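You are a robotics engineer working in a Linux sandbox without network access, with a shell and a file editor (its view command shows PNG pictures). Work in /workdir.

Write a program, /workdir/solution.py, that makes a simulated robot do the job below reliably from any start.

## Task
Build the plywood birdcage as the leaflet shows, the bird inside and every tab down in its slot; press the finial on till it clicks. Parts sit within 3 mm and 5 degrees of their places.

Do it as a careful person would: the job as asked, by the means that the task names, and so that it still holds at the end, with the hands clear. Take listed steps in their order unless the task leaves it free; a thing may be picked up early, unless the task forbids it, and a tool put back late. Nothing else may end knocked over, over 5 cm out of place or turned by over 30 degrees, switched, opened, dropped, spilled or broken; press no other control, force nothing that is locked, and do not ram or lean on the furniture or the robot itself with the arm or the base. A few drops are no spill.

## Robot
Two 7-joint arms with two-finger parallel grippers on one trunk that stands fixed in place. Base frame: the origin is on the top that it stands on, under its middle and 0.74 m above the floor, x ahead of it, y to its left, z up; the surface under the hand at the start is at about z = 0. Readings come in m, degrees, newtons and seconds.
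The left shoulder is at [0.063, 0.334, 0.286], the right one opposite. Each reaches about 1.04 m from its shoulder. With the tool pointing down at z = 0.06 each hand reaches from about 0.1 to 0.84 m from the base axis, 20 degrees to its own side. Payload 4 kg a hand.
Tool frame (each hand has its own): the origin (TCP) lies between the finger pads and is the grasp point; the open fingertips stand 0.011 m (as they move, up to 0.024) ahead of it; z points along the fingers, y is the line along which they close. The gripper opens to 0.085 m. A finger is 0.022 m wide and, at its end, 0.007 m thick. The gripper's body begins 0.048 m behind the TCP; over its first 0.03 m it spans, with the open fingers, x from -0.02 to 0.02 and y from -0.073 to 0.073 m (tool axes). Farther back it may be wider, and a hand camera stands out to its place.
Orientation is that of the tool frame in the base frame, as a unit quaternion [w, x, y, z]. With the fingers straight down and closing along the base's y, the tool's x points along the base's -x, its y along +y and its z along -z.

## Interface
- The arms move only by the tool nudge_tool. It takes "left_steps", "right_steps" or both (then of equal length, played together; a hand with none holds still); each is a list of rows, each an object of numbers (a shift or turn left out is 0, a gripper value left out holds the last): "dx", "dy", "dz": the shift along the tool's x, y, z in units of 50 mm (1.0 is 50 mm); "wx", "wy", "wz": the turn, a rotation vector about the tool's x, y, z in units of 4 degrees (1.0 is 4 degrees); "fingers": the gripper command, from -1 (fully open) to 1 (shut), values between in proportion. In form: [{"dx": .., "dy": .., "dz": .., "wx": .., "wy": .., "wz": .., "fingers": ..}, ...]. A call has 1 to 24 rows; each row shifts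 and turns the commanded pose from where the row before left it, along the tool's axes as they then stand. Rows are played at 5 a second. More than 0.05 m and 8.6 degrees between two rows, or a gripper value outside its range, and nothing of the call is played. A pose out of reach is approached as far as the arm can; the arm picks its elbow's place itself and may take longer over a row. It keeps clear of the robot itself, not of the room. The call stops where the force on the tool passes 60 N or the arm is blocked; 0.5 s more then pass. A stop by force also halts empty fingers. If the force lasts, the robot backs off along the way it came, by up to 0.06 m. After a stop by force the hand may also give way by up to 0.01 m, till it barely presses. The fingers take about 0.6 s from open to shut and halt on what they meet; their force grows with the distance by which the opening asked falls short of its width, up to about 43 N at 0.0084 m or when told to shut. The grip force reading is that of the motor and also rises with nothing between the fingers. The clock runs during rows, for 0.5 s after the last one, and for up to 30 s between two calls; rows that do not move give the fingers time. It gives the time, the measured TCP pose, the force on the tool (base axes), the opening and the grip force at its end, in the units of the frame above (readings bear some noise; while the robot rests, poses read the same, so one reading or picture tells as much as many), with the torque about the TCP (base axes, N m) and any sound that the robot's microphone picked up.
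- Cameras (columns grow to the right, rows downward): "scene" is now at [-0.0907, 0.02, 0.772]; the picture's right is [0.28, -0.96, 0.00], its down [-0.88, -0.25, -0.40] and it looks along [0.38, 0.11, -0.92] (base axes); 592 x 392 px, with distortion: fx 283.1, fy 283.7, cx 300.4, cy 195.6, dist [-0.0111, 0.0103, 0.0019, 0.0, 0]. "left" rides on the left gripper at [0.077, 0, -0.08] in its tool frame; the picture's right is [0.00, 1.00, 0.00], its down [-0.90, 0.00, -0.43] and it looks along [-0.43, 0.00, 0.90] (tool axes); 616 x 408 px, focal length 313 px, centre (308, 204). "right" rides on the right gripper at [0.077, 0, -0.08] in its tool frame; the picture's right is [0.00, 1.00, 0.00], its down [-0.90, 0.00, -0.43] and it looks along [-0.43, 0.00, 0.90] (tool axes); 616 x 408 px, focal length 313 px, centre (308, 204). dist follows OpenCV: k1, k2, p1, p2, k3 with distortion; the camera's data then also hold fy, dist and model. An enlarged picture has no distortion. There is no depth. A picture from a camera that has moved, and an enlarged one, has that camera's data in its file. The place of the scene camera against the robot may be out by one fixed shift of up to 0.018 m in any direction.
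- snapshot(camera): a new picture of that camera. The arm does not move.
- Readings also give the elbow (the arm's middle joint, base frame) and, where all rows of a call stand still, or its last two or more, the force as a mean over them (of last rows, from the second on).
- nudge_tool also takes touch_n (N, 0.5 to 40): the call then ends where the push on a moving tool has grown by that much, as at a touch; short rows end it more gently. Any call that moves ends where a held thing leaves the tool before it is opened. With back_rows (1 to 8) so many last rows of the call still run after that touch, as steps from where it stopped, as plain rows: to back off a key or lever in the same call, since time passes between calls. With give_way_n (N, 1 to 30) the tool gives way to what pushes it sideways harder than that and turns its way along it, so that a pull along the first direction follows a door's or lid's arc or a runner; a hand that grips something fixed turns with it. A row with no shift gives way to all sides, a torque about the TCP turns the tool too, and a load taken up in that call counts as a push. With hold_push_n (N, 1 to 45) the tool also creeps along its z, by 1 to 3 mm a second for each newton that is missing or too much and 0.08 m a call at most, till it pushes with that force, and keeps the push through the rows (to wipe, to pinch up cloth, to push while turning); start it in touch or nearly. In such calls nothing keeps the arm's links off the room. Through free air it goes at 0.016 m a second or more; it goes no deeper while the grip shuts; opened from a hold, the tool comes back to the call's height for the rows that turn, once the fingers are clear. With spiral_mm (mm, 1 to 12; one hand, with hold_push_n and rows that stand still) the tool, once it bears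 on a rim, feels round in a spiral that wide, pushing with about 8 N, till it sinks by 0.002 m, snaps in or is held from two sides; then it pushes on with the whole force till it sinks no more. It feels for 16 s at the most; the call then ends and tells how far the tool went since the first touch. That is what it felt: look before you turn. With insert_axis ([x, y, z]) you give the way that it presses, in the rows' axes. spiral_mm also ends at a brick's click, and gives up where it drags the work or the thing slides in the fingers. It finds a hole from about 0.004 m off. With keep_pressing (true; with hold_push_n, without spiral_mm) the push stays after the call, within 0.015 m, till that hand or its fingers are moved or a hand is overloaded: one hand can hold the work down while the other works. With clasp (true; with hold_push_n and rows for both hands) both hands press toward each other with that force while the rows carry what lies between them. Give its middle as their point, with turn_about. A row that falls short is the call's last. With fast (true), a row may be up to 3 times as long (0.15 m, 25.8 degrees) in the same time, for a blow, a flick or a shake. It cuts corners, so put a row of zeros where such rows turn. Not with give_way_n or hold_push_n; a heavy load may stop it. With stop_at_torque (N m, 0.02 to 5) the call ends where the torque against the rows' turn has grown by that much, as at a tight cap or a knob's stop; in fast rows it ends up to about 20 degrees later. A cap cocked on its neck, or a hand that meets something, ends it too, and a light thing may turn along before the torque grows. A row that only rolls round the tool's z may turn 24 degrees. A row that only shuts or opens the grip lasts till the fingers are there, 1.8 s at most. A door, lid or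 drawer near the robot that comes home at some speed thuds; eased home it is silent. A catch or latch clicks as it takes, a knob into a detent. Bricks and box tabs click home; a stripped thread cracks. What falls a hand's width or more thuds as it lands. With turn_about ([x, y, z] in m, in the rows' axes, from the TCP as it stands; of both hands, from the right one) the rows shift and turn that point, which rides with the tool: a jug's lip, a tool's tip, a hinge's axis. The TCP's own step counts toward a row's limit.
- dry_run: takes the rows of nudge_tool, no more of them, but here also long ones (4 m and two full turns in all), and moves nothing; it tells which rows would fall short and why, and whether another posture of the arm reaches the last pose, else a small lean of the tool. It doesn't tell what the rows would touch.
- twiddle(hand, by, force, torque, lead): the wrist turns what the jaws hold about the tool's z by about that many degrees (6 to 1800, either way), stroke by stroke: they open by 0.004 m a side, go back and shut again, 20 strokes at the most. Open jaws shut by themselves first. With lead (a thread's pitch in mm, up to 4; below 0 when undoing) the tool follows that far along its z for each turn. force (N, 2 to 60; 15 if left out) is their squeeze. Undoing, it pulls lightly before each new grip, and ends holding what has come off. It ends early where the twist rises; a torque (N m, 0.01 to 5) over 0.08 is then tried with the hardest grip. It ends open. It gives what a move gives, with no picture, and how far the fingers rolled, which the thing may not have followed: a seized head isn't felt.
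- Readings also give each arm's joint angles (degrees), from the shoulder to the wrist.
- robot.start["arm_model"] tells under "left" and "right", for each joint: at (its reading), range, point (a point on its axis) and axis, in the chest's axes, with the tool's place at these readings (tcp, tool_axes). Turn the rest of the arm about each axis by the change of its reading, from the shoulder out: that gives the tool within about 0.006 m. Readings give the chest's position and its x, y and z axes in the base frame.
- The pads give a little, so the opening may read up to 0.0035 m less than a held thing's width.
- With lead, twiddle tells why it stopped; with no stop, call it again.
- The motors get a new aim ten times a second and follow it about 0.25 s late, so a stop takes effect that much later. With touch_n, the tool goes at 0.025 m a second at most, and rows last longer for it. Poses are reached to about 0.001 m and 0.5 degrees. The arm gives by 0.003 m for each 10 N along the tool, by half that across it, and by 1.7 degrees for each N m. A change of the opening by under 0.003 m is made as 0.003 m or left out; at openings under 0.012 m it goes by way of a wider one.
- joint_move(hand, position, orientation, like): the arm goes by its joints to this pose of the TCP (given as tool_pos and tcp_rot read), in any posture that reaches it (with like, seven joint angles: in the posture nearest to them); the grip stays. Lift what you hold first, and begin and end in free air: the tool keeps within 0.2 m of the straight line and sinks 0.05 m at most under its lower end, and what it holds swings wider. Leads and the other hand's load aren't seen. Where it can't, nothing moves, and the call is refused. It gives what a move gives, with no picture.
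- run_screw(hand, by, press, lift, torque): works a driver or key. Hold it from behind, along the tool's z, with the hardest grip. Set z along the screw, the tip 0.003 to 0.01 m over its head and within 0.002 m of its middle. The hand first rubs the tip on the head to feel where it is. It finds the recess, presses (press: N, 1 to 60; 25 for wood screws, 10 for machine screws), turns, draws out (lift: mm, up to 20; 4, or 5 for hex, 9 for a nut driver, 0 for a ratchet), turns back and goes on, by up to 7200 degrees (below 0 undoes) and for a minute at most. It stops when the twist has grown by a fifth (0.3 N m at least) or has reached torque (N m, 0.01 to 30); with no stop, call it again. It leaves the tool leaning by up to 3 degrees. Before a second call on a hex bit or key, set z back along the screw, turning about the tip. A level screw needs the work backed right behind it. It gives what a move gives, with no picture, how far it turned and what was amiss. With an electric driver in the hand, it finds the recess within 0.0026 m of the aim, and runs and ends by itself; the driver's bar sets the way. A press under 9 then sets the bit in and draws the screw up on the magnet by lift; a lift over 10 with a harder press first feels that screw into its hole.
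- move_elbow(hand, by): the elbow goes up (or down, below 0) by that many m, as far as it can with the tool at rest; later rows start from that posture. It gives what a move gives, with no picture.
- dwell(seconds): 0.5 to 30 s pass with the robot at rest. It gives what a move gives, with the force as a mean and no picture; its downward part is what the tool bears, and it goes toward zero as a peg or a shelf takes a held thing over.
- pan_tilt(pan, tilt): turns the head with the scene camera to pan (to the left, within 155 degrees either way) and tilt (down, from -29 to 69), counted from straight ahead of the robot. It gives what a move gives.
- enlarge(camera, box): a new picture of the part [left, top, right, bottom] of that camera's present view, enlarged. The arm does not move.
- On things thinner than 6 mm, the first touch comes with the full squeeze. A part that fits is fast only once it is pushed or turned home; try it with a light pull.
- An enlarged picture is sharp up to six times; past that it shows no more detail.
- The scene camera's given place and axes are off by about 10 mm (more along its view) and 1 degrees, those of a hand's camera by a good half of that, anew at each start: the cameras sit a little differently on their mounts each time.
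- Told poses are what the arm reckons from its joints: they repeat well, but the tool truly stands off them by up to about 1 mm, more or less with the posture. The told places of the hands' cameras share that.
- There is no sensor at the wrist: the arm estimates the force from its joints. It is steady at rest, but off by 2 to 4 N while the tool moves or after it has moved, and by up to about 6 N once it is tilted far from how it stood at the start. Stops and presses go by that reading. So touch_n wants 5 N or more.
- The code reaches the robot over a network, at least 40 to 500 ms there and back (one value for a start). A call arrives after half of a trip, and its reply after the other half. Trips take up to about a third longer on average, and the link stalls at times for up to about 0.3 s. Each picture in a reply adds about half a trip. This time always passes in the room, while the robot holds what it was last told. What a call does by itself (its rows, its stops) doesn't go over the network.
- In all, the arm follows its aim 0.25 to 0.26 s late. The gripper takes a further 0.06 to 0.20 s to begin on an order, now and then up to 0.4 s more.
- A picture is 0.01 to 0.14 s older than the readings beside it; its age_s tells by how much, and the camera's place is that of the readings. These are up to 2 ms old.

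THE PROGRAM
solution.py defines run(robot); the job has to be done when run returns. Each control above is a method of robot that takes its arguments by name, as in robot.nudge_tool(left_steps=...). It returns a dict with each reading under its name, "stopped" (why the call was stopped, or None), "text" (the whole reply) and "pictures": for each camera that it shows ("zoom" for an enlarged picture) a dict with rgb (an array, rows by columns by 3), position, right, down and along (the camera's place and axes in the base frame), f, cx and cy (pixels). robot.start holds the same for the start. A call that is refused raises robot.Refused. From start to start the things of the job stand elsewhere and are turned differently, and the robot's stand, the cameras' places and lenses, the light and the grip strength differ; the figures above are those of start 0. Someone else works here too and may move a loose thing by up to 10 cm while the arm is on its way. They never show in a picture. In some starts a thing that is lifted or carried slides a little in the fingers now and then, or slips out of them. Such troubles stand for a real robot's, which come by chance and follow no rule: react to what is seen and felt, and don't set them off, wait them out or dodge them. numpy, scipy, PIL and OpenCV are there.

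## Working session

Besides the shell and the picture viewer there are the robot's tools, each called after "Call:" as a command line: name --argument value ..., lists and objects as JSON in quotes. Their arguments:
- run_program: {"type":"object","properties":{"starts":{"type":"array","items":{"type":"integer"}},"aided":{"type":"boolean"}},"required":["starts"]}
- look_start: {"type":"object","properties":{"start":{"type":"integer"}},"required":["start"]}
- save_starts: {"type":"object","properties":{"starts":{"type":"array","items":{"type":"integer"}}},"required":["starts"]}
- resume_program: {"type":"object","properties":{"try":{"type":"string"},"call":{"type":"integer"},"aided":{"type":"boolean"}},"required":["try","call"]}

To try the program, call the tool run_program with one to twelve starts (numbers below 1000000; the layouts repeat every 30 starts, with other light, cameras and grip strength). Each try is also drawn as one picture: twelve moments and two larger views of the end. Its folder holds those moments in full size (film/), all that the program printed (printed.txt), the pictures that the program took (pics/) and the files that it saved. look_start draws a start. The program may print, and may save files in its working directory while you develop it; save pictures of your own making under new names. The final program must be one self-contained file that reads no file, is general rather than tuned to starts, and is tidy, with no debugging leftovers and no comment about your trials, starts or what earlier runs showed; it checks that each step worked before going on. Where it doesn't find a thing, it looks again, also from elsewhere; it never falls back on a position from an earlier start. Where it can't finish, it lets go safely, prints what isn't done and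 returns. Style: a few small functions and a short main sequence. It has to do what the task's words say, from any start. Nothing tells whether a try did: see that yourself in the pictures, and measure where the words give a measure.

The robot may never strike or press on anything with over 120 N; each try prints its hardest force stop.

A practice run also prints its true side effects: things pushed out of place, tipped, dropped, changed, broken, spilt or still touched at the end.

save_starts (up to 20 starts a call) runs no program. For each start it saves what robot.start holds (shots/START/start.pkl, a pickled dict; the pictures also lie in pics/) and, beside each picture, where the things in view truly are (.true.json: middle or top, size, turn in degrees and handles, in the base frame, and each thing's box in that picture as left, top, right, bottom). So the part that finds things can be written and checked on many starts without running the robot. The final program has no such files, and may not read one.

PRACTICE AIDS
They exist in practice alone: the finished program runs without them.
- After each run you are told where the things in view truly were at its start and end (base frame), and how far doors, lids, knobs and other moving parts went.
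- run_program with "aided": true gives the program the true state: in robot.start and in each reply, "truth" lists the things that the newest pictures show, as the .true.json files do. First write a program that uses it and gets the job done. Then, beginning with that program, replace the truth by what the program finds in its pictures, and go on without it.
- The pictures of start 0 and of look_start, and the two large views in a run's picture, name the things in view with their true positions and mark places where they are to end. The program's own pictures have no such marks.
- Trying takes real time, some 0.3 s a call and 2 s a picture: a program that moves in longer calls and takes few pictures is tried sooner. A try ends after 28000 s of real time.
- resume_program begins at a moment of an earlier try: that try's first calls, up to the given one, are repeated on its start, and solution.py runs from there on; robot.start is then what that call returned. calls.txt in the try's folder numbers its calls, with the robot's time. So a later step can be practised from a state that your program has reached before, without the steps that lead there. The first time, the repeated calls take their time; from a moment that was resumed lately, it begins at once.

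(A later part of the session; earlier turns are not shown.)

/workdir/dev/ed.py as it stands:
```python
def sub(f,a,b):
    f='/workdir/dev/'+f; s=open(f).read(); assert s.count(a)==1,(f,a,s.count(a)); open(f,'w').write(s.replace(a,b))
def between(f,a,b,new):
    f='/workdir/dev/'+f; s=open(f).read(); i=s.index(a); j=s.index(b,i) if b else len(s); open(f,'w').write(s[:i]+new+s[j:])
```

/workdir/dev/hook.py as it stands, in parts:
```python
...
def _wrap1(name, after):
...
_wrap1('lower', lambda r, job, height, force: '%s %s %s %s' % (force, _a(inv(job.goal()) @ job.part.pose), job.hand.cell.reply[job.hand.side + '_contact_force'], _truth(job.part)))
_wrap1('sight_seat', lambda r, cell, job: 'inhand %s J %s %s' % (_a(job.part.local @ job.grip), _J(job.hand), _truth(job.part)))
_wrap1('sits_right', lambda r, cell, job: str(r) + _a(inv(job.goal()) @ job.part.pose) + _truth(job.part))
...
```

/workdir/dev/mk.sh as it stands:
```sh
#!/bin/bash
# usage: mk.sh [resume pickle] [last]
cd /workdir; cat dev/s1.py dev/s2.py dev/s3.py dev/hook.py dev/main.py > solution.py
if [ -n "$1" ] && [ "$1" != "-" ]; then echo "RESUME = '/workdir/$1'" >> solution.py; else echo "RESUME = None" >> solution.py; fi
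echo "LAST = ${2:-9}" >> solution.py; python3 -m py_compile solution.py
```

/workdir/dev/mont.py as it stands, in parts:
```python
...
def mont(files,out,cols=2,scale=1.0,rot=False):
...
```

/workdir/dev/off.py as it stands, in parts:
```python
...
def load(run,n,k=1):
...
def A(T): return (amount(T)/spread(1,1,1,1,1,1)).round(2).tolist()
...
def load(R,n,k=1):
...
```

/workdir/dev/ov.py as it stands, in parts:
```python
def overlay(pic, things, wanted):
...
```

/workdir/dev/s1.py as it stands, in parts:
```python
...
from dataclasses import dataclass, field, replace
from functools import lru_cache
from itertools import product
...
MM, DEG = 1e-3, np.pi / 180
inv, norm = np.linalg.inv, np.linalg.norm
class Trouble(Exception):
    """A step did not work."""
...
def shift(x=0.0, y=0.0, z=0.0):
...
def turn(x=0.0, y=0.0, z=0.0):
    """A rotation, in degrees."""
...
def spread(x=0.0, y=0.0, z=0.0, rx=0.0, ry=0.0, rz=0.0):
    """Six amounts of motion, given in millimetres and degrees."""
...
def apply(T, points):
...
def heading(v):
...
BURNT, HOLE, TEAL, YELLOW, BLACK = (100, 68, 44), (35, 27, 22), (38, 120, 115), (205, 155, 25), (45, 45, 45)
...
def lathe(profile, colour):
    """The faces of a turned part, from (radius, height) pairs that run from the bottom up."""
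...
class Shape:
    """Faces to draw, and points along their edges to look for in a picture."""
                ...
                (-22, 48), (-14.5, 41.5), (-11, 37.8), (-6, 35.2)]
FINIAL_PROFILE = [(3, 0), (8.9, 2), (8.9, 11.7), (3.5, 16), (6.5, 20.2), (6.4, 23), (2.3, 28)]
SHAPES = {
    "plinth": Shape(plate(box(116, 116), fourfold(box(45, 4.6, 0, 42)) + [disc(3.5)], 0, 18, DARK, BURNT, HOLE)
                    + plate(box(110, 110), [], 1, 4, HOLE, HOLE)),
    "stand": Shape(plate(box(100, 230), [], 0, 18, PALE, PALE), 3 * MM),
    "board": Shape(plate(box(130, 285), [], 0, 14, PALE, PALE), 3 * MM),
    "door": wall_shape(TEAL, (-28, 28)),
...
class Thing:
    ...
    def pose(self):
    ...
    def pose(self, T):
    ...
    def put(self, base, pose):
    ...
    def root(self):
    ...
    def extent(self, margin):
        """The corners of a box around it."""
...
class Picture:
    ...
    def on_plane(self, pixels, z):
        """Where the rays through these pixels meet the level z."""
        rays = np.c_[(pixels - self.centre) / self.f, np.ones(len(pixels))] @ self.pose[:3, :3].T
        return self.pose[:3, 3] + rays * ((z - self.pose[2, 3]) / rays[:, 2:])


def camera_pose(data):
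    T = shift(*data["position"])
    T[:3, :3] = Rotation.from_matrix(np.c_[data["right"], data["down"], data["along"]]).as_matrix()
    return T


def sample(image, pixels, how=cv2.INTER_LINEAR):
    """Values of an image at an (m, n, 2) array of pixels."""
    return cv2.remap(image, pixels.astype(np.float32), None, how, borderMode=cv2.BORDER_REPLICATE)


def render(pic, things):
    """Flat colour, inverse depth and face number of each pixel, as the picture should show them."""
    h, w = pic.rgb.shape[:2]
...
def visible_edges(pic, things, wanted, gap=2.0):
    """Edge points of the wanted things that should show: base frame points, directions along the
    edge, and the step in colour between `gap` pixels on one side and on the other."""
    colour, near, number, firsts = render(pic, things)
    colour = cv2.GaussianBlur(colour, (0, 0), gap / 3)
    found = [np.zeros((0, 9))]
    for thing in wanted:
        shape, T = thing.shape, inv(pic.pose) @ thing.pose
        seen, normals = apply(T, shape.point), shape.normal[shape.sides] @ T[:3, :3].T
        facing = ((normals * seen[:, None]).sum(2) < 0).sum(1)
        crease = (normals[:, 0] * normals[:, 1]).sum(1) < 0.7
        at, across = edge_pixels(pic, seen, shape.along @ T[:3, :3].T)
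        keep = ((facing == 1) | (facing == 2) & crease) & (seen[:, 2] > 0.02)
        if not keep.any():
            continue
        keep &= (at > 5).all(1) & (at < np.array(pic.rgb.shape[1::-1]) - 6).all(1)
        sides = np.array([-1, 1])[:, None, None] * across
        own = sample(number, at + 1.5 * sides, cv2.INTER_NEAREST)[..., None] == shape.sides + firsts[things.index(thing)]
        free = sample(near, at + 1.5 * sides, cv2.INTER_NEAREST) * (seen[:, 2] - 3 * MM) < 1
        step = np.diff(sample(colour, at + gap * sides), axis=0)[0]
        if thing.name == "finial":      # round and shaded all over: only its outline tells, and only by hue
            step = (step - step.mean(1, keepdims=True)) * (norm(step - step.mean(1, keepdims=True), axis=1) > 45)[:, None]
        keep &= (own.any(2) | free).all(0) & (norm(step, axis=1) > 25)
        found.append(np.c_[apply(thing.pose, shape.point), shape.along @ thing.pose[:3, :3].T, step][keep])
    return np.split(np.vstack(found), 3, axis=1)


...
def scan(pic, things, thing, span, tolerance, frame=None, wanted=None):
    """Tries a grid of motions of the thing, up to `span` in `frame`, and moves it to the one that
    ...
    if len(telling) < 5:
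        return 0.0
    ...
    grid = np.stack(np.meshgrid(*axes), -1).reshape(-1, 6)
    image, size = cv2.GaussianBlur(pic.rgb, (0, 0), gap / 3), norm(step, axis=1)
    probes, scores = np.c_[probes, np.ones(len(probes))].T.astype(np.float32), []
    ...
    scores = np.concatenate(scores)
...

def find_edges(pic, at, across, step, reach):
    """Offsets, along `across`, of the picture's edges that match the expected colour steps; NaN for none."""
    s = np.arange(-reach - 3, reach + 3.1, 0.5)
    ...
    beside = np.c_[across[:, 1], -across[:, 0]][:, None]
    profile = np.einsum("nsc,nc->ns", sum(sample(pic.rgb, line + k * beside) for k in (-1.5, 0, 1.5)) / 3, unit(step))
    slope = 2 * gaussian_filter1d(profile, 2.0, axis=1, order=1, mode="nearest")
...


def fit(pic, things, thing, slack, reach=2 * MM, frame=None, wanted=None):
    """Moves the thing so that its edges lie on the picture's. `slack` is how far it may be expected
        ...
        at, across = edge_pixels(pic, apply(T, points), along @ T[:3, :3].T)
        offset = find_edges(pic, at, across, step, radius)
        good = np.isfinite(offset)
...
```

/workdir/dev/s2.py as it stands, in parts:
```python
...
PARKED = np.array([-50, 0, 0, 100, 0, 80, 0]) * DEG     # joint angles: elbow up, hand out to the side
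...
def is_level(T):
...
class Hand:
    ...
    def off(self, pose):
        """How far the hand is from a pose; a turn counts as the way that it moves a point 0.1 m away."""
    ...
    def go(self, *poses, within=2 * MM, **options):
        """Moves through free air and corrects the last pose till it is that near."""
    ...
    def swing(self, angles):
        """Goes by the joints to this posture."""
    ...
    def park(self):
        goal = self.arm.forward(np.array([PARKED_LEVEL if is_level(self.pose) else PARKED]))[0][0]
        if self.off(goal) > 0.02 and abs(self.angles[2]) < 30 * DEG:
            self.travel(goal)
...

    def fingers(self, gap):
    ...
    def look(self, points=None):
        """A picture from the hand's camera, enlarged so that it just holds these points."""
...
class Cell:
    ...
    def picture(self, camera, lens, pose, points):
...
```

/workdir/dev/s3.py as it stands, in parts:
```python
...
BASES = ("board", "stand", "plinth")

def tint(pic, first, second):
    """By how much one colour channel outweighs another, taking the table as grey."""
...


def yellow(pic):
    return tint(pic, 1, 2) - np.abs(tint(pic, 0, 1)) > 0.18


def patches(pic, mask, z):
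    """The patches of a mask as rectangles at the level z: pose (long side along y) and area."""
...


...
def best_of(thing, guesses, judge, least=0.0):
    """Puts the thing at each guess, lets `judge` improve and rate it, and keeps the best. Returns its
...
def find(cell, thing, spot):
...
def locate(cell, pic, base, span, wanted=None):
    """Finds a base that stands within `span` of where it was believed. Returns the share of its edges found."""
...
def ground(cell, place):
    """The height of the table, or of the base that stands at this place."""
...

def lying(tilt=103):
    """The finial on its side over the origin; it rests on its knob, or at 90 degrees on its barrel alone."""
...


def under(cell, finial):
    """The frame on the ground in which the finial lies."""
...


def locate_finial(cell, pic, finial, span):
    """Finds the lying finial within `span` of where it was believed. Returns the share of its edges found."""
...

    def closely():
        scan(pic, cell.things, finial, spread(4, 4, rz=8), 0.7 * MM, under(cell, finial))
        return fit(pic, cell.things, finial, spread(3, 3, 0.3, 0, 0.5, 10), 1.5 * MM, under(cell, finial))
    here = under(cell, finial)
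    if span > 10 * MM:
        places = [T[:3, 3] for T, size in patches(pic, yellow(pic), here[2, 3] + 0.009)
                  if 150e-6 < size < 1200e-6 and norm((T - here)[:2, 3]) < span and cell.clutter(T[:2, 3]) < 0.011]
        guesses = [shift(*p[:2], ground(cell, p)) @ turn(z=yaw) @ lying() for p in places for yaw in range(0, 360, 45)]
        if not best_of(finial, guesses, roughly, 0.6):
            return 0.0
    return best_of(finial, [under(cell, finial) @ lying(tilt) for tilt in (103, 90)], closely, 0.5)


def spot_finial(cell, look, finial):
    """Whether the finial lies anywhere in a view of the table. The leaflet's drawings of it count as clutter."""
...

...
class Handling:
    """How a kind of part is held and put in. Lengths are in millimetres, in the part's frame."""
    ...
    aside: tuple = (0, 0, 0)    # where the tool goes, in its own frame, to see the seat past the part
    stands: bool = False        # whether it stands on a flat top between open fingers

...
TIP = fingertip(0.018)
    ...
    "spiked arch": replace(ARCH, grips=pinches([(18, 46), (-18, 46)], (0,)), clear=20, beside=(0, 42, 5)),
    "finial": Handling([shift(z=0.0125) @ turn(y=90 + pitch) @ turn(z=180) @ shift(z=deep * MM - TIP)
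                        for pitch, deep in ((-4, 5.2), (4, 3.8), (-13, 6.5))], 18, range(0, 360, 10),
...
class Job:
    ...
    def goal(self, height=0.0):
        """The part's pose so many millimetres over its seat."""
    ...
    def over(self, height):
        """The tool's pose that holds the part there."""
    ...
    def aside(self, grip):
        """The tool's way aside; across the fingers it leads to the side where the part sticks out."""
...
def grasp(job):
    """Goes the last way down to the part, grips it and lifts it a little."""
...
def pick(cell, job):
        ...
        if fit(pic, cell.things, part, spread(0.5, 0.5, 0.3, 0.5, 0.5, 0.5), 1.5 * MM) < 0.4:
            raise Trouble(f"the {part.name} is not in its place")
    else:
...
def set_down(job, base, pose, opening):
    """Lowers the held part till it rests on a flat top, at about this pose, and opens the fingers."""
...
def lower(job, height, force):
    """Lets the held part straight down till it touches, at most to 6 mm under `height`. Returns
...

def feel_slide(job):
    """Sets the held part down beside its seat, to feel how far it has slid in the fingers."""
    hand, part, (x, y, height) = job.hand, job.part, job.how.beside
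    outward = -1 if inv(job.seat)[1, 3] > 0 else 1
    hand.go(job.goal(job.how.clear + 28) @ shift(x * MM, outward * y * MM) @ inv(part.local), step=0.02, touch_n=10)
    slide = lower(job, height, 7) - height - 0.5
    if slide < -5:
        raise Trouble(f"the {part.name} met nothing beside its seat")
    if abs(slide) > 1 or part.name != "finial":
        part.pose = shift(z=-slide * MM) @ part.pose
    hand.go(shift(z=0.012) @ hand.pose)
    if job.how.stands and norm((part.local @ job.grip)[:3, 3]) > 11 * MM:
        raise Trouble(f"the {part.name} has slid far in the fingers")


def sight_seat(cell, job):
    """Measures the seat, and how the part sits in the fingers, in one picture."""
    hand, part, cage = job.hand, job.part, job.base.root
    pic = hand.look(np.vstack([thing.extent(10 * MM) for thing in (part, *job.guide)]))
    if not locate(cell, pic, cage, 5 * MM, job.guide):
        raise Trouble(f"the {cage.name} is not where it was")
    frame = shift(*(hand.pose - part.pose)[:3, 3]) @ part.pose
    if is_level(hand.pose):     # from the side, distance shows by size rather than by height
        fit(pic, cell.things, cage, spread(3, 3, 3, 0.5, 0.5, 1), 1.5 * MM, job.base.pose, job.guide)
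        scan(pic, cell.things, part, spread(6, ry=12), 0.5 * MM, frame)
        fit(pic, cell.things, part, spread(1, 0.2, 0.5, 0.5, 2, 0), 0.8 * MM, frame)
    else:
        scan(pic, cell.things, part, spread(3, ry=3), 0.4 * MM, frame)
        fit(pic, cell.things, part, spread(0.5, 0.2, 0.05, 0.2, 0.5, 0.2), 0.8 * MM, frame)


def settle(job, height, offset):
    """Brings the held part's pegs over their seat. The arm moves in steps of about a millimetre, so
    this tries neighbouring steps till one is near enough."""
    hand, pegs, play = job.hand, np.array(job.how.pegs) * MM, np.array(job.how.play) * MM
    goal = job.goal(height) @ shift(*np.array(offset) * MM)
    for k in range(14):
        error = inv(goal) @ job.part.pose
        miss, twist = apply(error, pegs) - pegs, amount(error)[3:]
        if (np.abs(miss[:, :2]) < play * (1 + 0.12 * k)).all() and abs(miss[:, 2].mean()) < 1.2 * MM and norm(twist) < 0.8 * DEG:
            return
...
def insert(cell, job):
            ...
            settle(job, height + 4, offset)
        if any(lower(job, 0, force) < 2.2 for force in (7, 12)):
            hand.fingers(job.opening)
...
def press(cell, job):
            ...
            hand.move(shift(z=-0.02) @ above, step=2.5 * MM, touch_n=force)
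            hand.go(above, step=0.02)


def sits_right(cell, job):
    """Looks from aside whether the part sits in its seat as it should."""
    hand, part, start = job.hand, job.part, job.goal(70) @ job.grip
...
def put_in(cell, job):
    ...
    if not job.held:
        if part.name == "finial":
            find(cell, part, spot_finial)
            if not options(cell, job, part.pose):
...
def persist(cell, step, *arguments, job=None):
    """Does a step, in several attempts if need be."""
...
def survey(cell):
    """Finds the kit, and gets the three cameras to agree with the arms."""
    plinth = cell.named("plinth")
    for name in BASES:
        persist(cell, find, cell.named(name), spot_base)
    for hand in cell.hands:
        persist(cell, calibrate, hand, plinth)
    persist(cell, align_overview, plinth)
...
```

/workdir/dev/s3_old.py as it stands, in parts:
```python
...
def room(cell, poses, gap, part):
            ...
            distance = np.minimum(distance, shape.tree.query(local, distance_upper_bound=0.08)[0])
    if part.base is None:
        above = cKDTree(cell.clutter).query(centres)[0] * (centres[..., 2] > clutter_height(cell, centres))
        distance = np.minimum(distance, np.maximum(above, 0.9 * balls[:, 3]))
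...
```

```bash
cd /workdir; cat > /tmp/e1.py <<'EOF'
exec(open('/workdir/dev/ed.py').read())
sub('s1.py','from functools import lru_cache','from functools import cached_property, lru_cache')
sub('s1.py','''        return self.pose[:3, 3] + rays * ((z - self.pose[2, 3]) / rays[:, 2:])
''','''        return self.pose[:3, 3] + rays * ((z - self.pose[2, 3]) / rays[:, 2:])

    def tint(self, first, second):
        """By how much one colour channel outweighs another, taking the table as grey."""
        rgb = cv2.GaussianBlur(self.rgb, (0, 0), 0.7) / self.grey + 0.03
        return (rgb[..., first] - rgb[..., second]) / (rgb[..., first] + rgb[..., second])

    @cached_property
    def yellow(self):
        """How yellow each pixel is, in light or shade: 0 to 1."""
        return np.clip((self.tint(1, 2) - np.abs(self.tint(0, 1)) - 0.08) / 0.2, 0, 1)

    def showing(self, thing):
        """The image in which to look for a thing. The finial is round and shaded all over: only its outline tells."""
        return self.yellow[..., None] * np.float32(YELLOW) if thing.name == "finial" else self.rgb
''')
sub('s1.py','''    colour, near, number, firsts = render(pic, things)
    colour = cv2''','''    colour, near, number, firsts = render(pic, things)
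    if wanted[0].name == "finial":
        colour = (np.searchsorted(firsts, number, "right") == things.index(wanted[0]) + 1)[..., None] * np.float32(YELLOW)
    colour = cv2''')
between('s1.py','''        if thing.name == "finial":      # round''','        keep &= (own','')
sub('s1.py','cv2.GaussianBlur(pic.rgb, (0, 0), gap / 3), norm','cv2.GaussianBlur(pic.showing(thing), (0, 0), gap / 3), norm')
sub('s1.py','def find_edges(pic, at','def find_edges(image, at')
sub('s1.py','''"""Offsets, along `across`, of the picture's edges''','''"""Offsets, along `across`, of the image's edges''')
sub('s1.py','sum(sample(pic.rgb, line','sum(sample(image, line')
sub('s1.py','find_edges(pic, at, across, step, radius)','find_edges(pic.showing(thing), at, across, step, radius)')
sub('s1.py','[(3, 0), (8.9, 2), (8.9, 11.7), (3.5, 16), (6.5, 20.2), (6.4, 23), (2.3, 28)]','[(7, 0), (9, 2), (9, 12), (4, 16), (4, 17), (6.5, 20), (6.5, 23), (2, 28)]')
between('s3.py','def tint(','def patches','')
s=open('/workdir/dev/s3.py').read().replace('yellow(pic)','pic.yellow > 0.5').replace('| pic.yellow > 0.5)','| (pic.yellow > 0.5))').replace('tint(pic, ','pic.tint('); open('/workdir/dev/s3.py','w').write(s)
sub('hook.py','find_edges(pic, at','find_edges(pic.showing(wanted[0]), at')
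EOF
python3 /tmp/e1.py; cat dev/ov.py; grep -n "pic.yellow" dev/s3.py
```

```text
def overlay(pic, things, wanted):
    im = np.clip(pic.rgb[..., ::-1], 0, 255).astype(np.uint8).copy()
    pts, along, step = visible_edges(pic, things, wanted)
    if len(pts):
        at, across = edge_pixels(pic, apply(inv(pic.pose), pts), along @ pic.pose[:3, :3])
        off = find_edges(pic, at, across, step, 2.5)
        for u, o in zip(at, off):
            cv2.circle(im, (int(u[0]*16), int(u[1]*16)), 10, (0,255,0) if abs(o) < 1.2 else (0,0,255), -1, cv2.LINE_AA, 4)
    return im
def show(T):
    return np.r_[T[:3,3]*1000, Rotation.from_matrix(T[:3,:3]).as_euler('xyz', degrees=True)].round(2).tolist()
130:    known = cv2.dilate(((render(pic, cell.things)[1] > 0) | (pic.yellow > 0.5)).astype(np.uint8), np.ones((9, 9)))
168:        places = [T[:3, 3] for T, size in patches(pic, pic.yellow > 0.5, here[2, 3] + 0.009)
179:    for T, size in patches(pic, pic.yellow > 0.5, 0.009):
```

```bash
cd /workdir; sed -i 's/find_edges(pic, at/find_edges(pic.showing(wanted[0]), at/' dev/ov.py; cat > /tmp/y.py <<'EOF'
exec(open('/workdir/dev/off.py').read())
def setp(p):
    SHAPES['finial']=Shape(lathe(p,YELLOW),.5*MM)
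setp(FINIAL_PROFILE)
ims=[]
for n in (287,291,294,297,300,303):
    pic,T,t=load(30,n)
    t.pose=shift(.0036,-.0035)@t.pose
    t.pose=under(type('C',(),{'named':lambda s,n:[x for x in T if x.name==n][0]})(),t)@lying(102.3)
    U=shift(*apply(t.pose,np.array([0,0,.014])))@turn(z=heading(t.pose[:,2]))
    scan(pic,T,t,spread(5,5,rz=8),.7*MM,U)
    s=fit(pic,T,t,spread(3,3,2,0,0,10),1.5*MM,U); s=fit(pic,T,t,spread(3,3,2,0,0,10),.5*MM,U)
    print(n,round(s,2),(apply(t.pose,np.array([0,0,.014]))*1000).round(1),np.degrees(np.arccos(t.pose[2,2])).round(1))
    ims.append(overlay(pic,T,[t]))
mont(ims,'/tmp/m.png',2,1.2)
EOF
time python3 /tmp/y.py
```

```text
287 0.67 [462.1 -59.2   5.5] 102.3
291 0.46 [462.9 -58.1   3.7] 102.3
294 0.52 [461.4 -57.    5.3] 102.3
297 0.55 [461.7 -58.5   3.9] 102.3
300 0.54 [460.1 -58.1   4. ] 102.3
303 0.51 [462.3 -57.6   5.4] 102.3
real	0m3.236s
user	0m3.245s
sys	0m0.183s
```

View /tmp/m.png

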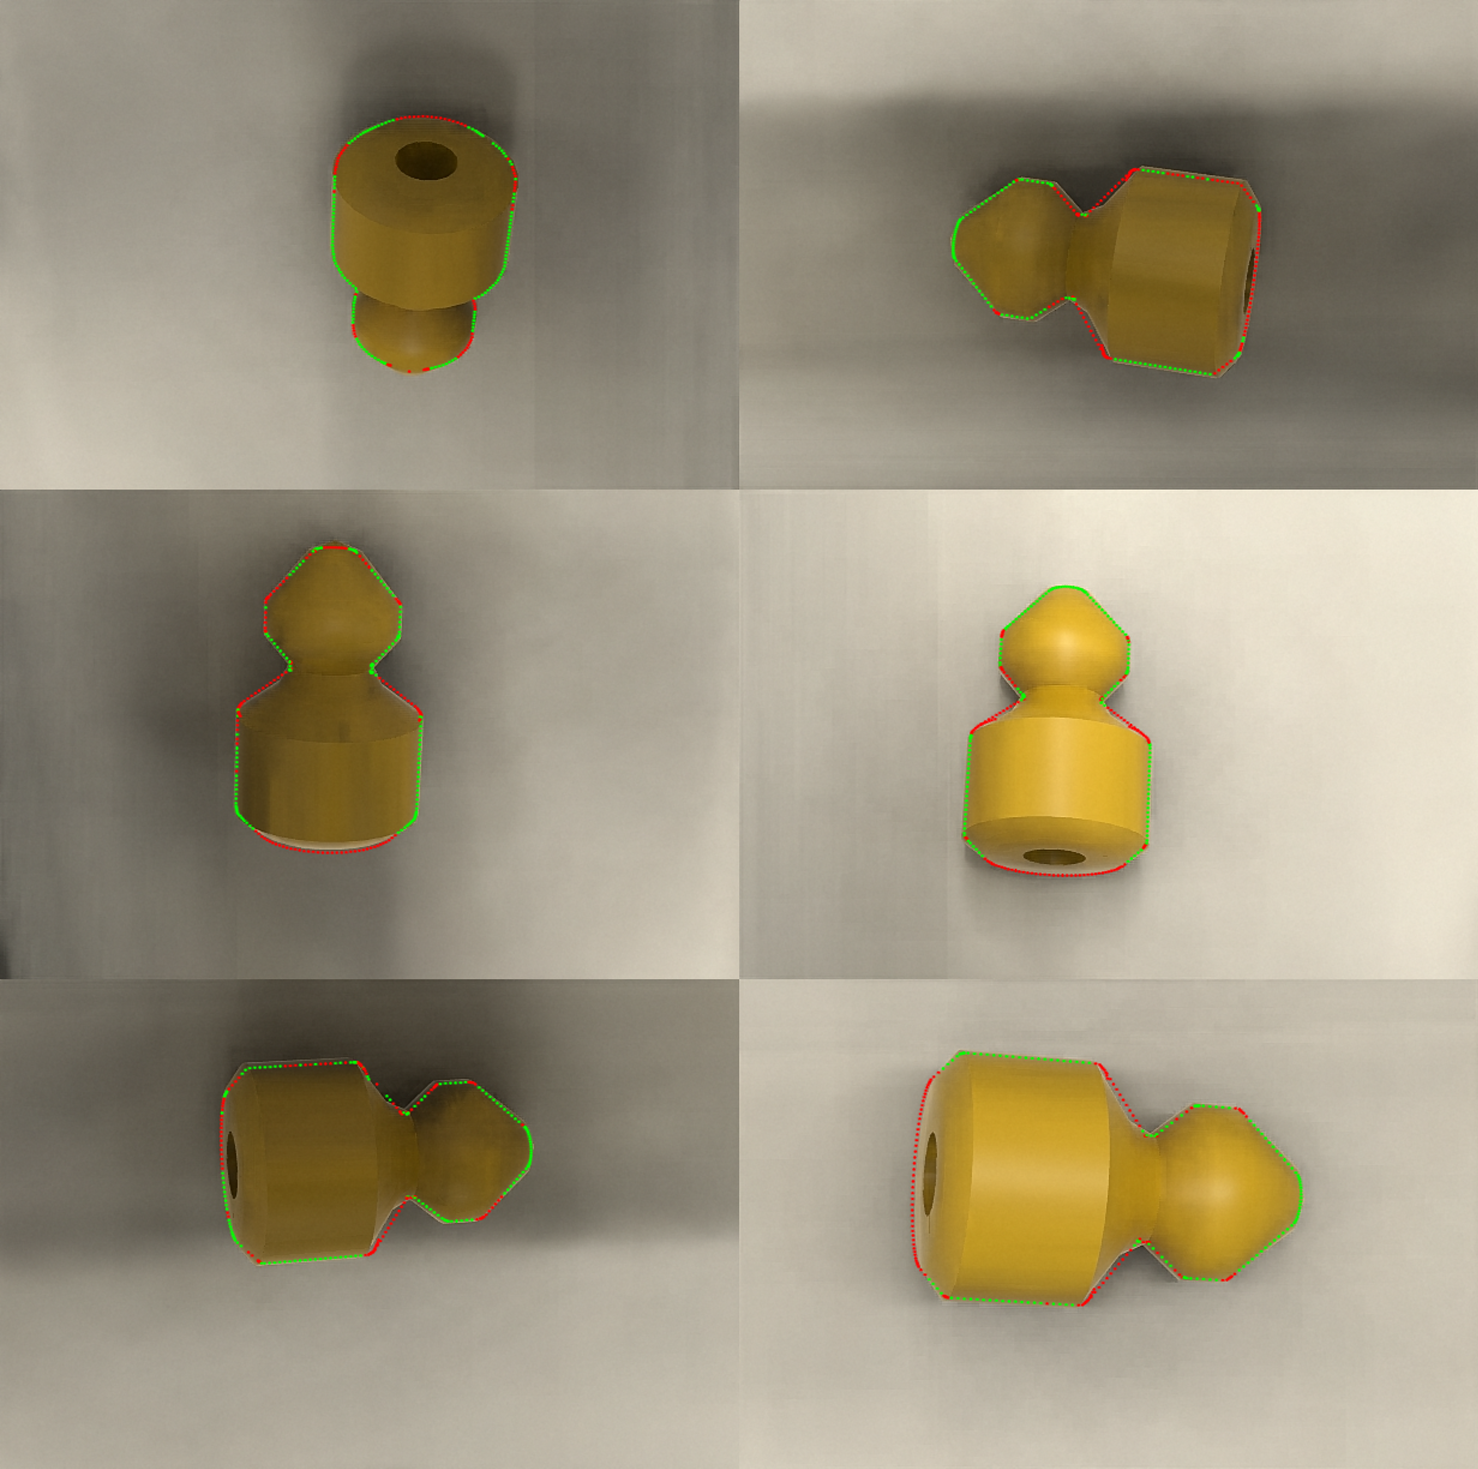

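```bash
cd /workdir; cat > /tmp/e1.py <<'EOF'
exec(open('/workdir/dev/ed.py').read())
sub('s1.py','[(7, 0), (9, 2), (9, 12), (4, 16), (4, 17), (6.5, 20), (6.5, 23), (2, 28)]','[(6.8, 0), (8.8, 2), (8.8, 11.6), (5, 14.5), (3.8, 16.6), (6.3, 19.6), (6.2, 22.6), (2.2, 27.2), (0.5, 27.8)]')
between('s3.py','    def closely():','def spot_finial','''    here = under(cell, finial)
    if span > 10 * MM:
        places = [T[:3, 3] for T, size in patches(pic, pic.yellow > 0.5, here[2, 3] + 0.009)
                  if 150e-6 < size < 1200e-6 and norm((T - here)[:2, 3]) < span and cell.clutter(T[:2, 3]) < 0.011]
        guesses = [shift(*p[:2], ground(cell, p)) @ turn(z=yaw) @ lying() for p in places for yaw in range(0, 360, 45)]
        if not best_of(finial, guesses, roughly, 0.6):
            return 0.0
    return best_of(finial, [under(cell, finial) @ lying(96)], closely, 0.5)


''')
sub('s3.py','''    here = under(cell, finial)
    if span''','''    def closely():
        scan(pic, cell.things, finial, spread(4, 4, rz=8), 0.7 * MM, under(cell, finial))
        return fit(pic, cell.things, finial, spread(3, 3, 0.05, 0, 6, 10), 1.5 * MM, under(cell, finial))
    here = under(cell, finial)
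    if span''')
EOF
python3 /tmp/e1.py; cat > /tmp/y.py <<'EOF'
exec(open('/workdir/dev/off.py').read())
ims=[]
class C:
    clutter=staticmethod(lambda p:-1)
    def named(s,n): return [x for x in s.things if x.name==n][0]
for R,n,true in (('029_start3',285,102),('029_start3',288,102),('029_start9',277,103),('029_start9',280,103),('029_start4',315,102),('029_start4',318,102),('029_start11',275,90),('029_start11',278,90)):
    pic,T,t=load(R,n); c=C(); c.things=T
    s=locate_finial(c,pic,t,.12 if n in(285,277,315,275) else .006)
    print(R,n,round(s,2),(apply(t.pose,np.array([0,0,.014]))*1000).round(1),np.degrees(np.arccos(t.pose[2,2])).round(1),true,round(heading(t.pose[:,2]),1))
for R,n,true in (('029_start3',306,1),('029_start9',299,6),('029_start9',309,12),('029_start9',319,8),('029_start9',329,1),('029_start4',336,10),('029_start11',295,0)):
    pic,T,t=load(R,n,4); t=T[-1]; b=t.pose
    s0=scan(pic,T,t,spread(6,ry=14),.5*MM)
    s=fit(pic,T,t,spread(1,.2,.05,.5,3,0),.8*MM)
    print(R,n,round(s0,2),round(s,2),A(inv(b)@t.pose),np.degrees(np.arccos(t.pose[2,2])).round(1),true)
    ims.append(overlay(pic,T,[t])[80:380,160:460])
cv2.imwrite('/tmp/m.png',cv2.resize(np.vstack([np.hstack(ims[:4]),np.hstack(ims[3:])]),None,fx=1.3,fy=1.3))
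EOF
time python3 /tmp/y.py
```

```text
029_start3 285 0.93 [460.2 -58.7   8.3] 109.3 102 -94.7
029_start3 288 0.64 [461.9 -59.1   8.5] 99.2 102 -96.0
029_start9 277 0.92 [ 442.8 -286.5    8.4] 107.5 103 -157.4
029_start9 280 0.63 [ 443.  -286.4    8.6] 98.8 103 -157.0
029_start4 315 0.91 [473.1   1.1   8.3] 109.5 102 -1.1
029_start4 318 0.68 [474.5   1.5   8.6] 95.4 102 -1.9
029_start11 275 0.82 [ 381.6 -148.    22.6] 94.3 90 141.2
029_start11 278 0.71 [ 381.8 -147.8   22.6] 97.9 90 141.4
029_start3 306 0.9 0.66 [-3.29, 0.28, -0.0, -0.22, 1.58, -0.0] 1.8 1
029_start9 299 0.93 0.53 [-6.25, -0.09, 0.03, 0.71, 9.66, -0.04] 10.2 6
029_start9 309 0.65 0.46 [0.35, -0.02, -0.02, 0.36, -7.95, 0.03] 7.7 12
029_start9 319 0.93 0.51 [2.88, 0.08, 0.01, 0.07, 8.18, -0.01] 8.6 8
029_start9 329 0.85 0.47 [-0.75, 0.05, -0.04, 0.15, 1.82, -0.0] 1.7 1
029_start4 336 0.85 0.58 [-3.28, -0.18, 0.16, -0.0, 16.78, 0.0] 16.8 10
029_start11 295 0.84 0.62 [-2.4, -0.01, 0.0, -0.38, 3.48, -0.0] 3.7 0
real	0m4.836s
user	0m4.888s
sys	0m0.176s
```

View /tmp/m.png

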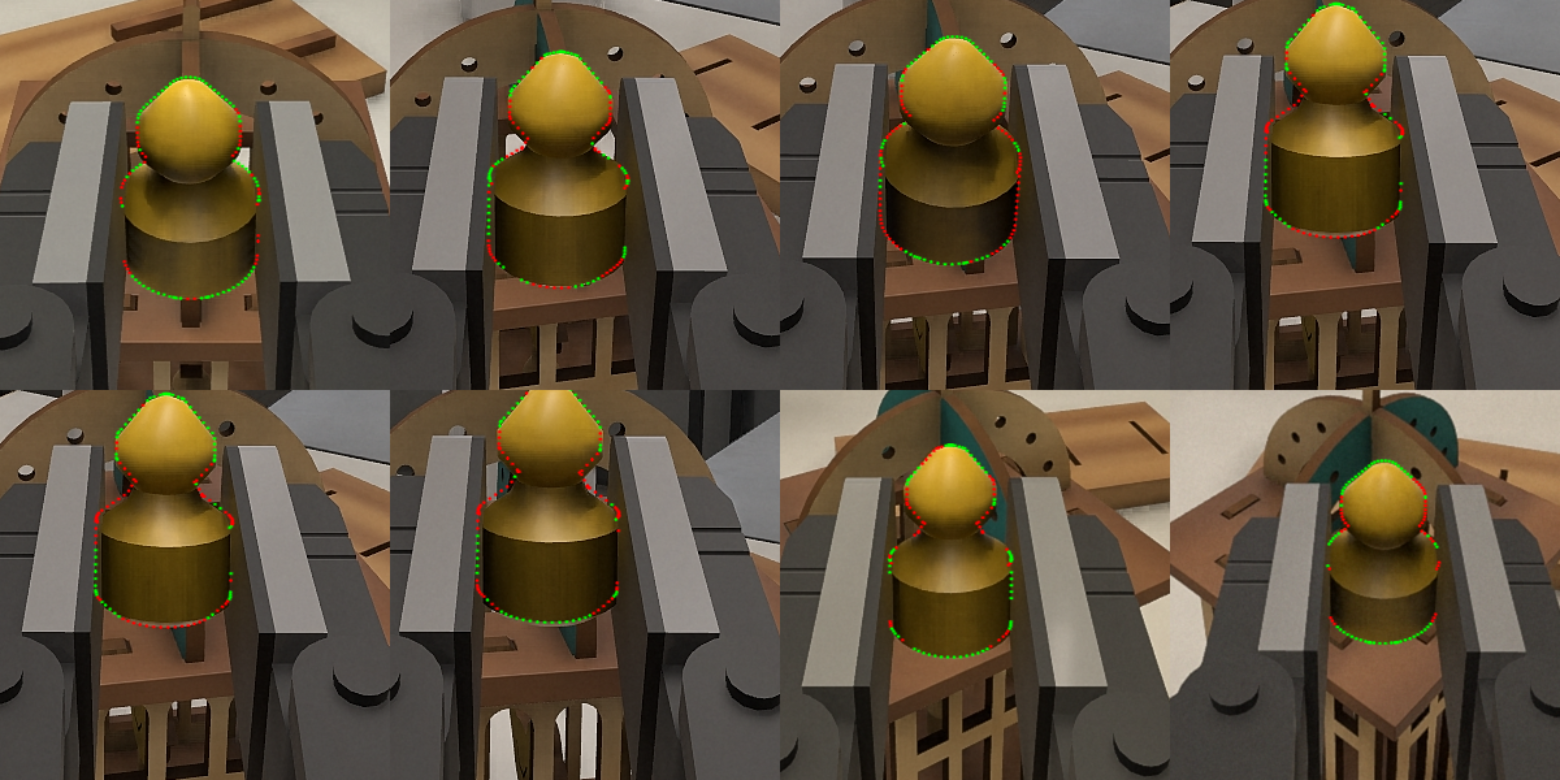

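```bash
cd /workdir; python3 - <<'EOF'
import pickle,json,numpy as np
for s in range(30):
    d=pickle.load(open(f'shots/{s}/start.pkl','rb'))
    t=[t for t in json.load(open(f'shots/{s}/pics/000_scene.true.json'))['things'] if 'finial' in t['name']][0]
    L=[t for t in json.load(open(f'shots/{s}/pics/000_scene.true.json'))['things'] if t['name']=='birdcage leaflet'][0]
    print(s,np.round(d['left_joint angles']).astype(int).tolist(),np.round(d['right_joint angles']).astype(int).tolist(),t['centre'],t['tilt'],L['centre'][:2],L['yaw'])
EOF
```

```text
0 [39, 18, 70, 95, -17, 79, -147] [44, 17, 1, 80, 0, 83, 137] [0.223, 0.053, 0.008] 102 [0.647, 0.117] -90.0
1 [-2, 14, -32, 88, 8, 80, 150] [-10, 18, -45, 91, 13, 77, 144] [0.244, -0.086, 0.008] 102 [0.592, 0.041] -89.0
2 [-48, 34, -78, 101, 35, 75, 142] [30, 13, -13, 85, 3, 82, 138] [0.496, -0.203, 0.008] 102 [0.621, 0.073] -84.0
3 [3, 13, -24, 87, 5, 81, 152] [-8, 19, -44, 89, 13, 78, 142] [0.461, -0.059, 0.008] 102 [0.595, -0.029] -90.0
4 [-12, 10, -34, 98, 6, 74, 157] [23, 27, -18, 80, 8, 74, 138] [0.473, 0.001, 0.008] 102 [0.644, 0.065] -92.0
5 [-31, 23, -56, 84, 19, 83, 154] [0, 22, -41, 81, 14, 82, 139] [0.156, 0.004, 0.008] 102 [0.553, 0.067] -99.0
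6 [132, -49, 80, 98, 48, 92, 125] [24, 12, -18, 88, 4, 80, 138] [0.435, 0.122, 0.008] 102 [0.619, 0.168] -97.0
7 [-54, 36, -88, 98, 37, 82, 140] [13, 25, -28, 83, 12, 74, 137] [0.221, 0.055, 0.008] 102 [0.627, 0.096] -92.0
8 [111, -29, 70, 102, 27, 89, 135] [40, 16, -3, 82, 1, 82, 136] [0.527, -0.227, 0.008] 102 [0.521, 0.022] -89.0
9 [-21, 27, -50, 89, 22, 74, 148] [3, 24, -37, 91, 15, 71, 138] [0.443, -0.287, 0.008] 103 [0.541, -0.02] -95.0
10 [-30, 26, -59, 87, 23, 79, 149] [-4, 20, -40, 93, 14, 72, 141] [0.424, 0.027, 0.008] 102 [0.591, 0.042] -89.0
11 [-19, 25, -42, 93, 17, 69, 153] [4, 23, -34, 90, 14, 71, 139] [0.381, -0.145, 0.023] 90 [0.576, -0.02] -89.0
12 [-34, 31, -61, 82, 27, 83, 153] [0, 23, -38, 92, 15, 70, 139] [0.373, -0.277, 0.008] 102 [0.641, 0.021] -88.0
13 [-13, 9, 23, 89, -4, 82, -144] [47, 20, 1, 74, 0, 86, 134] [0.36, -0.187, 0.008] 103 [0.591, 0.134] -90.0
14 [-16, 23, -39, 87, 14, 76, 155] [-3, 20, -42, 86, 14, 79, 141] [0.389, -0.283, 0.008] 102 [0.596, 0.036] -90.0
15 [-40, 28, -87, 94, 28, 85, 131] [2, 21, -38, 84, 13, 80, 140] [0.313, 0.096, 0.008] 103 [0.625, 0.01] -89.0
16 [-34, 25, -65, 81, 23, 88, 150] [-16, 32, -52, 84, 26, 76, 142] [0.462, -0.012, 0.008] 102 [0.644, 0.11] -90.0
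17 [-5, 16, -38, 87, 10, 80, 147] [-11, 33, -47, 85, 25, 73, 141] [0.417, -0.312, 0.008] 103 [0.651, 0.007] -90.0
18 [-18, 23, -46, 80, 17, 84, 153] [11, 25, -30, 87, 13, 71, 137] [0.321, -0.261, 0.008] 102 [0.579, 0.043] -92.0
19 [-48, 30, -78, 94, 30, 80, 147] [40, 20, -5, 90, 2, 69, 134] [0.345, -0.233, 0.008] 103 [0.597, 0.067] -90.0
20 [-24, 34, -69, 80, 32, 86, 138] [-25, 36, -58, 85, 31, 76, 144] [0.514, -0.266, 0.008] 102 [0.647, 0.017] -90.0
21 [-2, 15, -32, 89, 8, 79, 149] [-30, 34, -68, 89, 32, 79, 139] [0.338, -0.295, 0.008] 102 [0.597, 0.017] -90.0
22 [-40, 26, -70, 86, 25, 84, 150] [10, 21, -28, 79, 10, 82, 142] [0.502, 0.043, 0.008] 102 [0.63, 0.005] -90.0
23 [31, 23, 60, 99, -21, 70, -146] [45, 23, -2, 86, 1, 71, 132] [0.416, -0.221, 0.008] 102 [0.61, 0.012] -87.0
24 [8, 16, -24, 82, 6, 83, 148] [-33, 21, -73, 88, 20, 86, 139] [0.357, -0.109, 0.008] 102 [0.596, 0.143] -91.0
25 [-10, 17, -40, 99, 12, 68, 147] [-4, 21, -40, 92, 14, 72, 141] [0.463, 0.023, 0.008] 102 [0.599, -0.007] -89.0
26 [-36, 28, -79, 99, 28, 76, 131] [4, 22, -36, 84, 13, 78, 139] [0.428, 0.044, 0.008] 102 [0.592, 0.045] -91.0
27 [-31, 24, -58, 86, 21, 82, 152] [-14, 17, -49, 86, 13, 82, 145] [0.169, -0.154, 0.008] 102 [0.6, 0.01] -89.0
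28 [-40, 29, -85, 99, 29, 80, 130] [22, 12, -20, 86, 4, 82, 137] [0.461, -0.034, 0.008] 103 [0.626, 0.028] -93.0
29 [-10, 15, -39, 98, 10, 70, 149] [-30, 34, -67, 90, 31, 78, 140] [0.174, -0.07, 0.008] 102 [0.597, 0.017] -90.0
```

```bash
cd /workdir; python3 - <<'EOF'
import json,cv2
for t in json.load(open('shots/24/pics/000_scene.true.json'))['things']:
    if t['name'].split()[-1] in('finial','plinth','board','stand'): print(t)
a=cv2.imread('shots/24/pics/000_scene.png'); b=cv2.imread('shots/24/pics/000_right.png'); 
import numpy as np
cv2.imwrite('/tmp/m.png',np.hstack([cv2.resize(a[100:304,220:450],None,fx=3,fy=3,interpolation=cv2.INTER_CUBIC),cv2.resize(b,None,fx=1.5,fy=1.5)]))
EOF
```

```text
{'name': 'cage plinth', 'centre': [0.356, 0.004, 0.009], 'size': [0.116, 0.116, 0.018], 'yaw': 22.0, 'tilt': 0, 'foot_top_z': [0.0, 0.018], 'box': [228, 195, 273, 236]}
{'name': 'yellow finial', 'centre': [0.357, -0.109, 0.008], 'size': [0.018, 0.018, 0.028], 'yaw': -117.0, 'tilt': 102, 'foot_top_z': [-0.006, 0.022], 'box': [275, 202, 283, 209]}
{'name': 'parts board', 'centre': [0.344, -0.19, 0.011], 'size': [0.13, 0.285, 0.022], 'yaw': -84.0, 'tilt': 0, 'foot_top_z': [0.0, 0.022], 'box': [270, 168, 335, 240]}
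{'name': 'slotted stand', 'centre': [0.318, 0.176, 0.009], 'size': [0.1, 0.23, 0.018], 'yaw': -94.0, 'tilt': 0, 'foot_top_z': [0.0, 0.018], 'box': [187, 206, 225, 276]}
```

View /tmp/m.png

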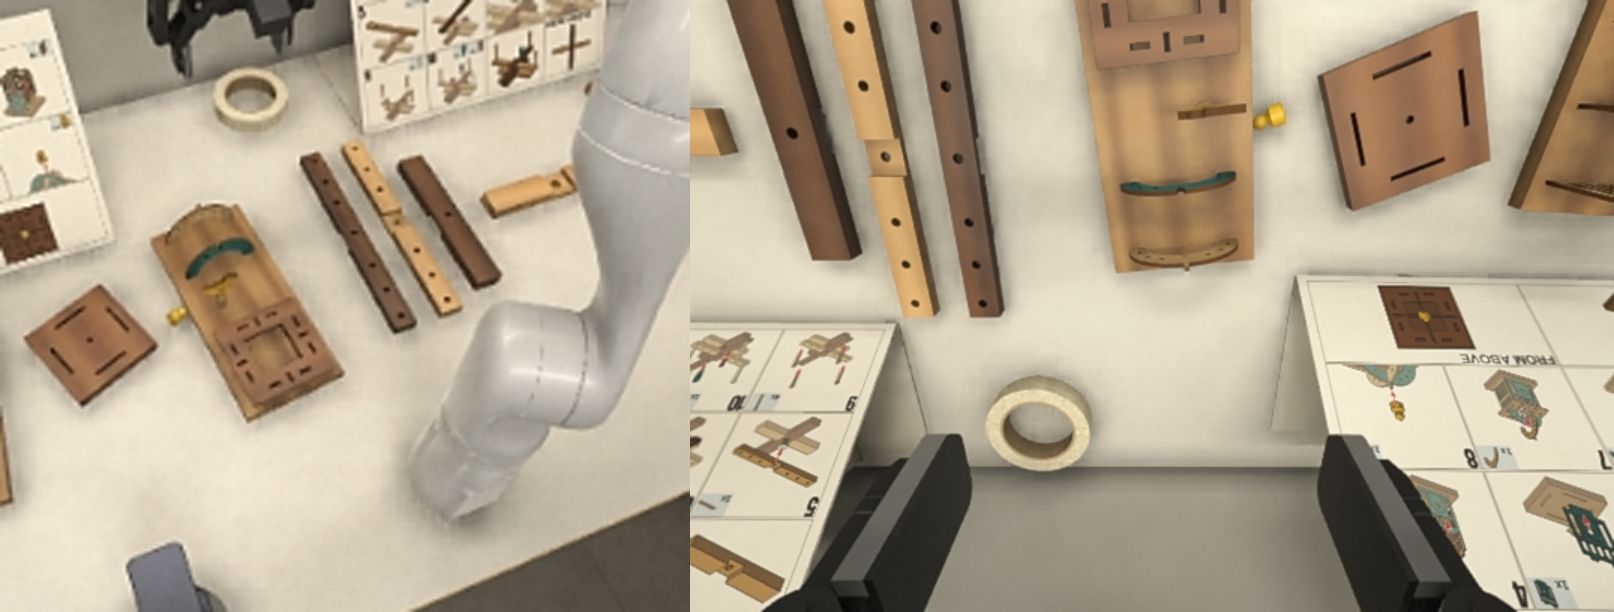

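```bash
cd /workdir; cat > /tmp/e1.py <<'EOF'
exec(open('/workdir/dev/ed.py').read())
sub('s2.py','if self.off(goal) > 0.02 and abs(self.angles[2]) < 30 * DEG:','if self.off(goal) > 0.02:')
between('s3.py','def lying(','def under','''LYING = shift(-0.002) @ turn(y=96) @ shift(-0.0088, 0, -0.0116)     # the finial on its side, over the origin


''')
s=open('/workdir/dev/s3.py').read().replace('lying()','LYING').replace('lying(96)','LYING'); open('/workdir/dev/s3.py','w').write(s)
s=open('/workdir/dev/t5.py').read().replace('lying()','LYING'); open('/workdir/dev/t5.py','w').write(s)
sub('s3.py','spread(3, 3, 0.05, 0, 6, 10)','spread(3, 3, 0.05, 0, 0.3, 10)')
sub('s3.py','''    stands: bool = False ''','''    proud: float = 2.2          # how far it may stand proud of its seat when it is let go
    stands: bool = False ''')
between('s3.py','    "finial": Handling(','}\nLAYING','''    "finial": Handling([shift(z=0.013) @ turn(y=90 + pitch) @ turn(z=180) @ shift(z=deep * MM - TIP)
                        for pitch, deep in ((0, 5.8), (8, 4.5), (-8, 7))], 18, range(0, 360, 10),
                       [(0, 0, 0)], (0.4, 0.4), 9, 9, (38, 38, -48), (0, 0, -110), proud=5),
''')
between('s3.py','def feel_slide','def settle','''def feel_slide(job):
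    """Sets the held part down beside its seat, to feel how far it has slid in the fingers."""
    hand, part, (x, y, height) = job.hand, job.part, job.how.beside
    outward = -1 if inv(job.seat)[1, 3] > 0 else 1
    hand.go(job.goal(job.how.clear + 28) @ shift(x * MM, outward * y * MM) @ inv(part.local), step=0.02, touch_n=10)
    slide = lower(job, height, 7) - height - 0.5
    if slide < -5:
        raise Trouble(f"the {part.name} met nothing beside its seat")
    part.pose = shift(z=-slide * MM) @ part.pose
    hand.go(shift(z=0.012) @ hand.pose)
    if job.how.stands and norm((part.local @ job.grip)[:3, 3]) > 11 * MM:
        raise Trouble(f"the {part.name} has slid far in the fingers")


def sight_seat(cell, job):
    """Measures the seat in a picture that shows the part as well. Returns the picture."""
    pic = job.hand.look(np.vstack([thing.extent(10 * MM) for thing in (job.part, *job.guide)]))
    if not locate(cell, pic, job.base.root, 5 * MM, job.guide):
        raise Trouble(f"the {job.base.root.name} is not where it was")
    return pic


def measure_hanging(cell, job):
    """Measures the seat, and how the part hangs in the fingers."""
    hand, part = job.hand, job.part
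    feel_slide(job)
    hand.go(job.over(job.how.clear + 12) @ job.aside(job.grip), step=0.02)
    pic, frame = sight_seat(cell, job), shift(*(hand.pose - part.pose)[:3, 3]) @ part.pose
    scan(pic, cell.things, part, spread(3, ry=3), 0.4 * MM, frame)
    fit(pic, cell.things, part, spread(0.5, 0.2, 0.05, 0.2, 0.5, 0.2), 0.8 * MM, frame)


def measure_standing(cell, job):
    """Stands the finial on a corner of the roof, where it rights itself, measures it there and takes it again."""
    hand, part, roof = job.hand, job.part, cell.named("roof frame")
    ways = [roof.pose[:3, :3] @ apply(turn(z=a), np.array(job.how.beside) * MM) for a in (0, 90, 180, 270)]
    set_down(job, roof, shift(*min(ways, key=lambda way: way @ hand.pose[:3, 2])) @ job.goal(), job.opening)
    pic = sight_seat(cell, job)
    fit(pic, cell.things, roof.root, spread(3, 3, 3, 0.5, 0.5, 1), 1.5 * MM, job.base.pose, job.guide)
    if scan(pic, cell.things, part, spread(10, 4), 0.5 * MM) < 0.5:
        raise Trouble("the finial does not stand on the roof")
    fit(pic, cell.things, part, spread(1, 1), 0.8 * MM)
    grasp(job)
    hand.go(shift(z=0.04) @ hand.pose, step=0.02)
    scan(hand.look(part.extent(12 * MM)), cell.things, part, spread(z=10), 0.5 * MM)


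''')
sub('s3.py','''        feel_slide(job)
        hand.go(job.over(how.clear + 12) @ aside, step=0.02)
        sight_seat(cell, job)
''','''        (measure_standing if is_level(hand.pose) else measure_hanging)(cell, job)
''')
sub('s3.py','force) < 2.2 for','force) < how.proud for')
sub('s3.py','''            hand.go(above, step=0.02)


def sits_right''','''            hand.go(above, step=0.02)
    hand.fingers(job.opening)


def sits_right''')
sub('s3.py','''        if part.name == "finial":
            find(cell, part, spot_finial)''','''        if part.base is None:
            find(cell, part, spot_finial)''')
sub('s3.py','''            raise Trouble(f"the {part.name} is not in its place")''','''            part.put(job.home.base, job.home.pose)
            raise Trouble(f"the {part.name} is not in its place")''')
sub('s3.py','''    plinth = cell.named("plinth")
    for name in BASES:
        persist''','''    plinth = cell.named("plinth")
    for hand in cell.hands:
        persist(cell, lambda _: hand.swing(PARKED))
    for name in BASES:
        persist''')
sub('hook.py',"_wrap1('sight_seat', lambda","for _n in ('measure_hanging', 'measure_standing'): _wrap1(_n, lambda")
EOF
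python3 /tmp/e1.py; dev/mk.sh runs/029_start3/job8.pkl 9
```

```text
(no output)
```

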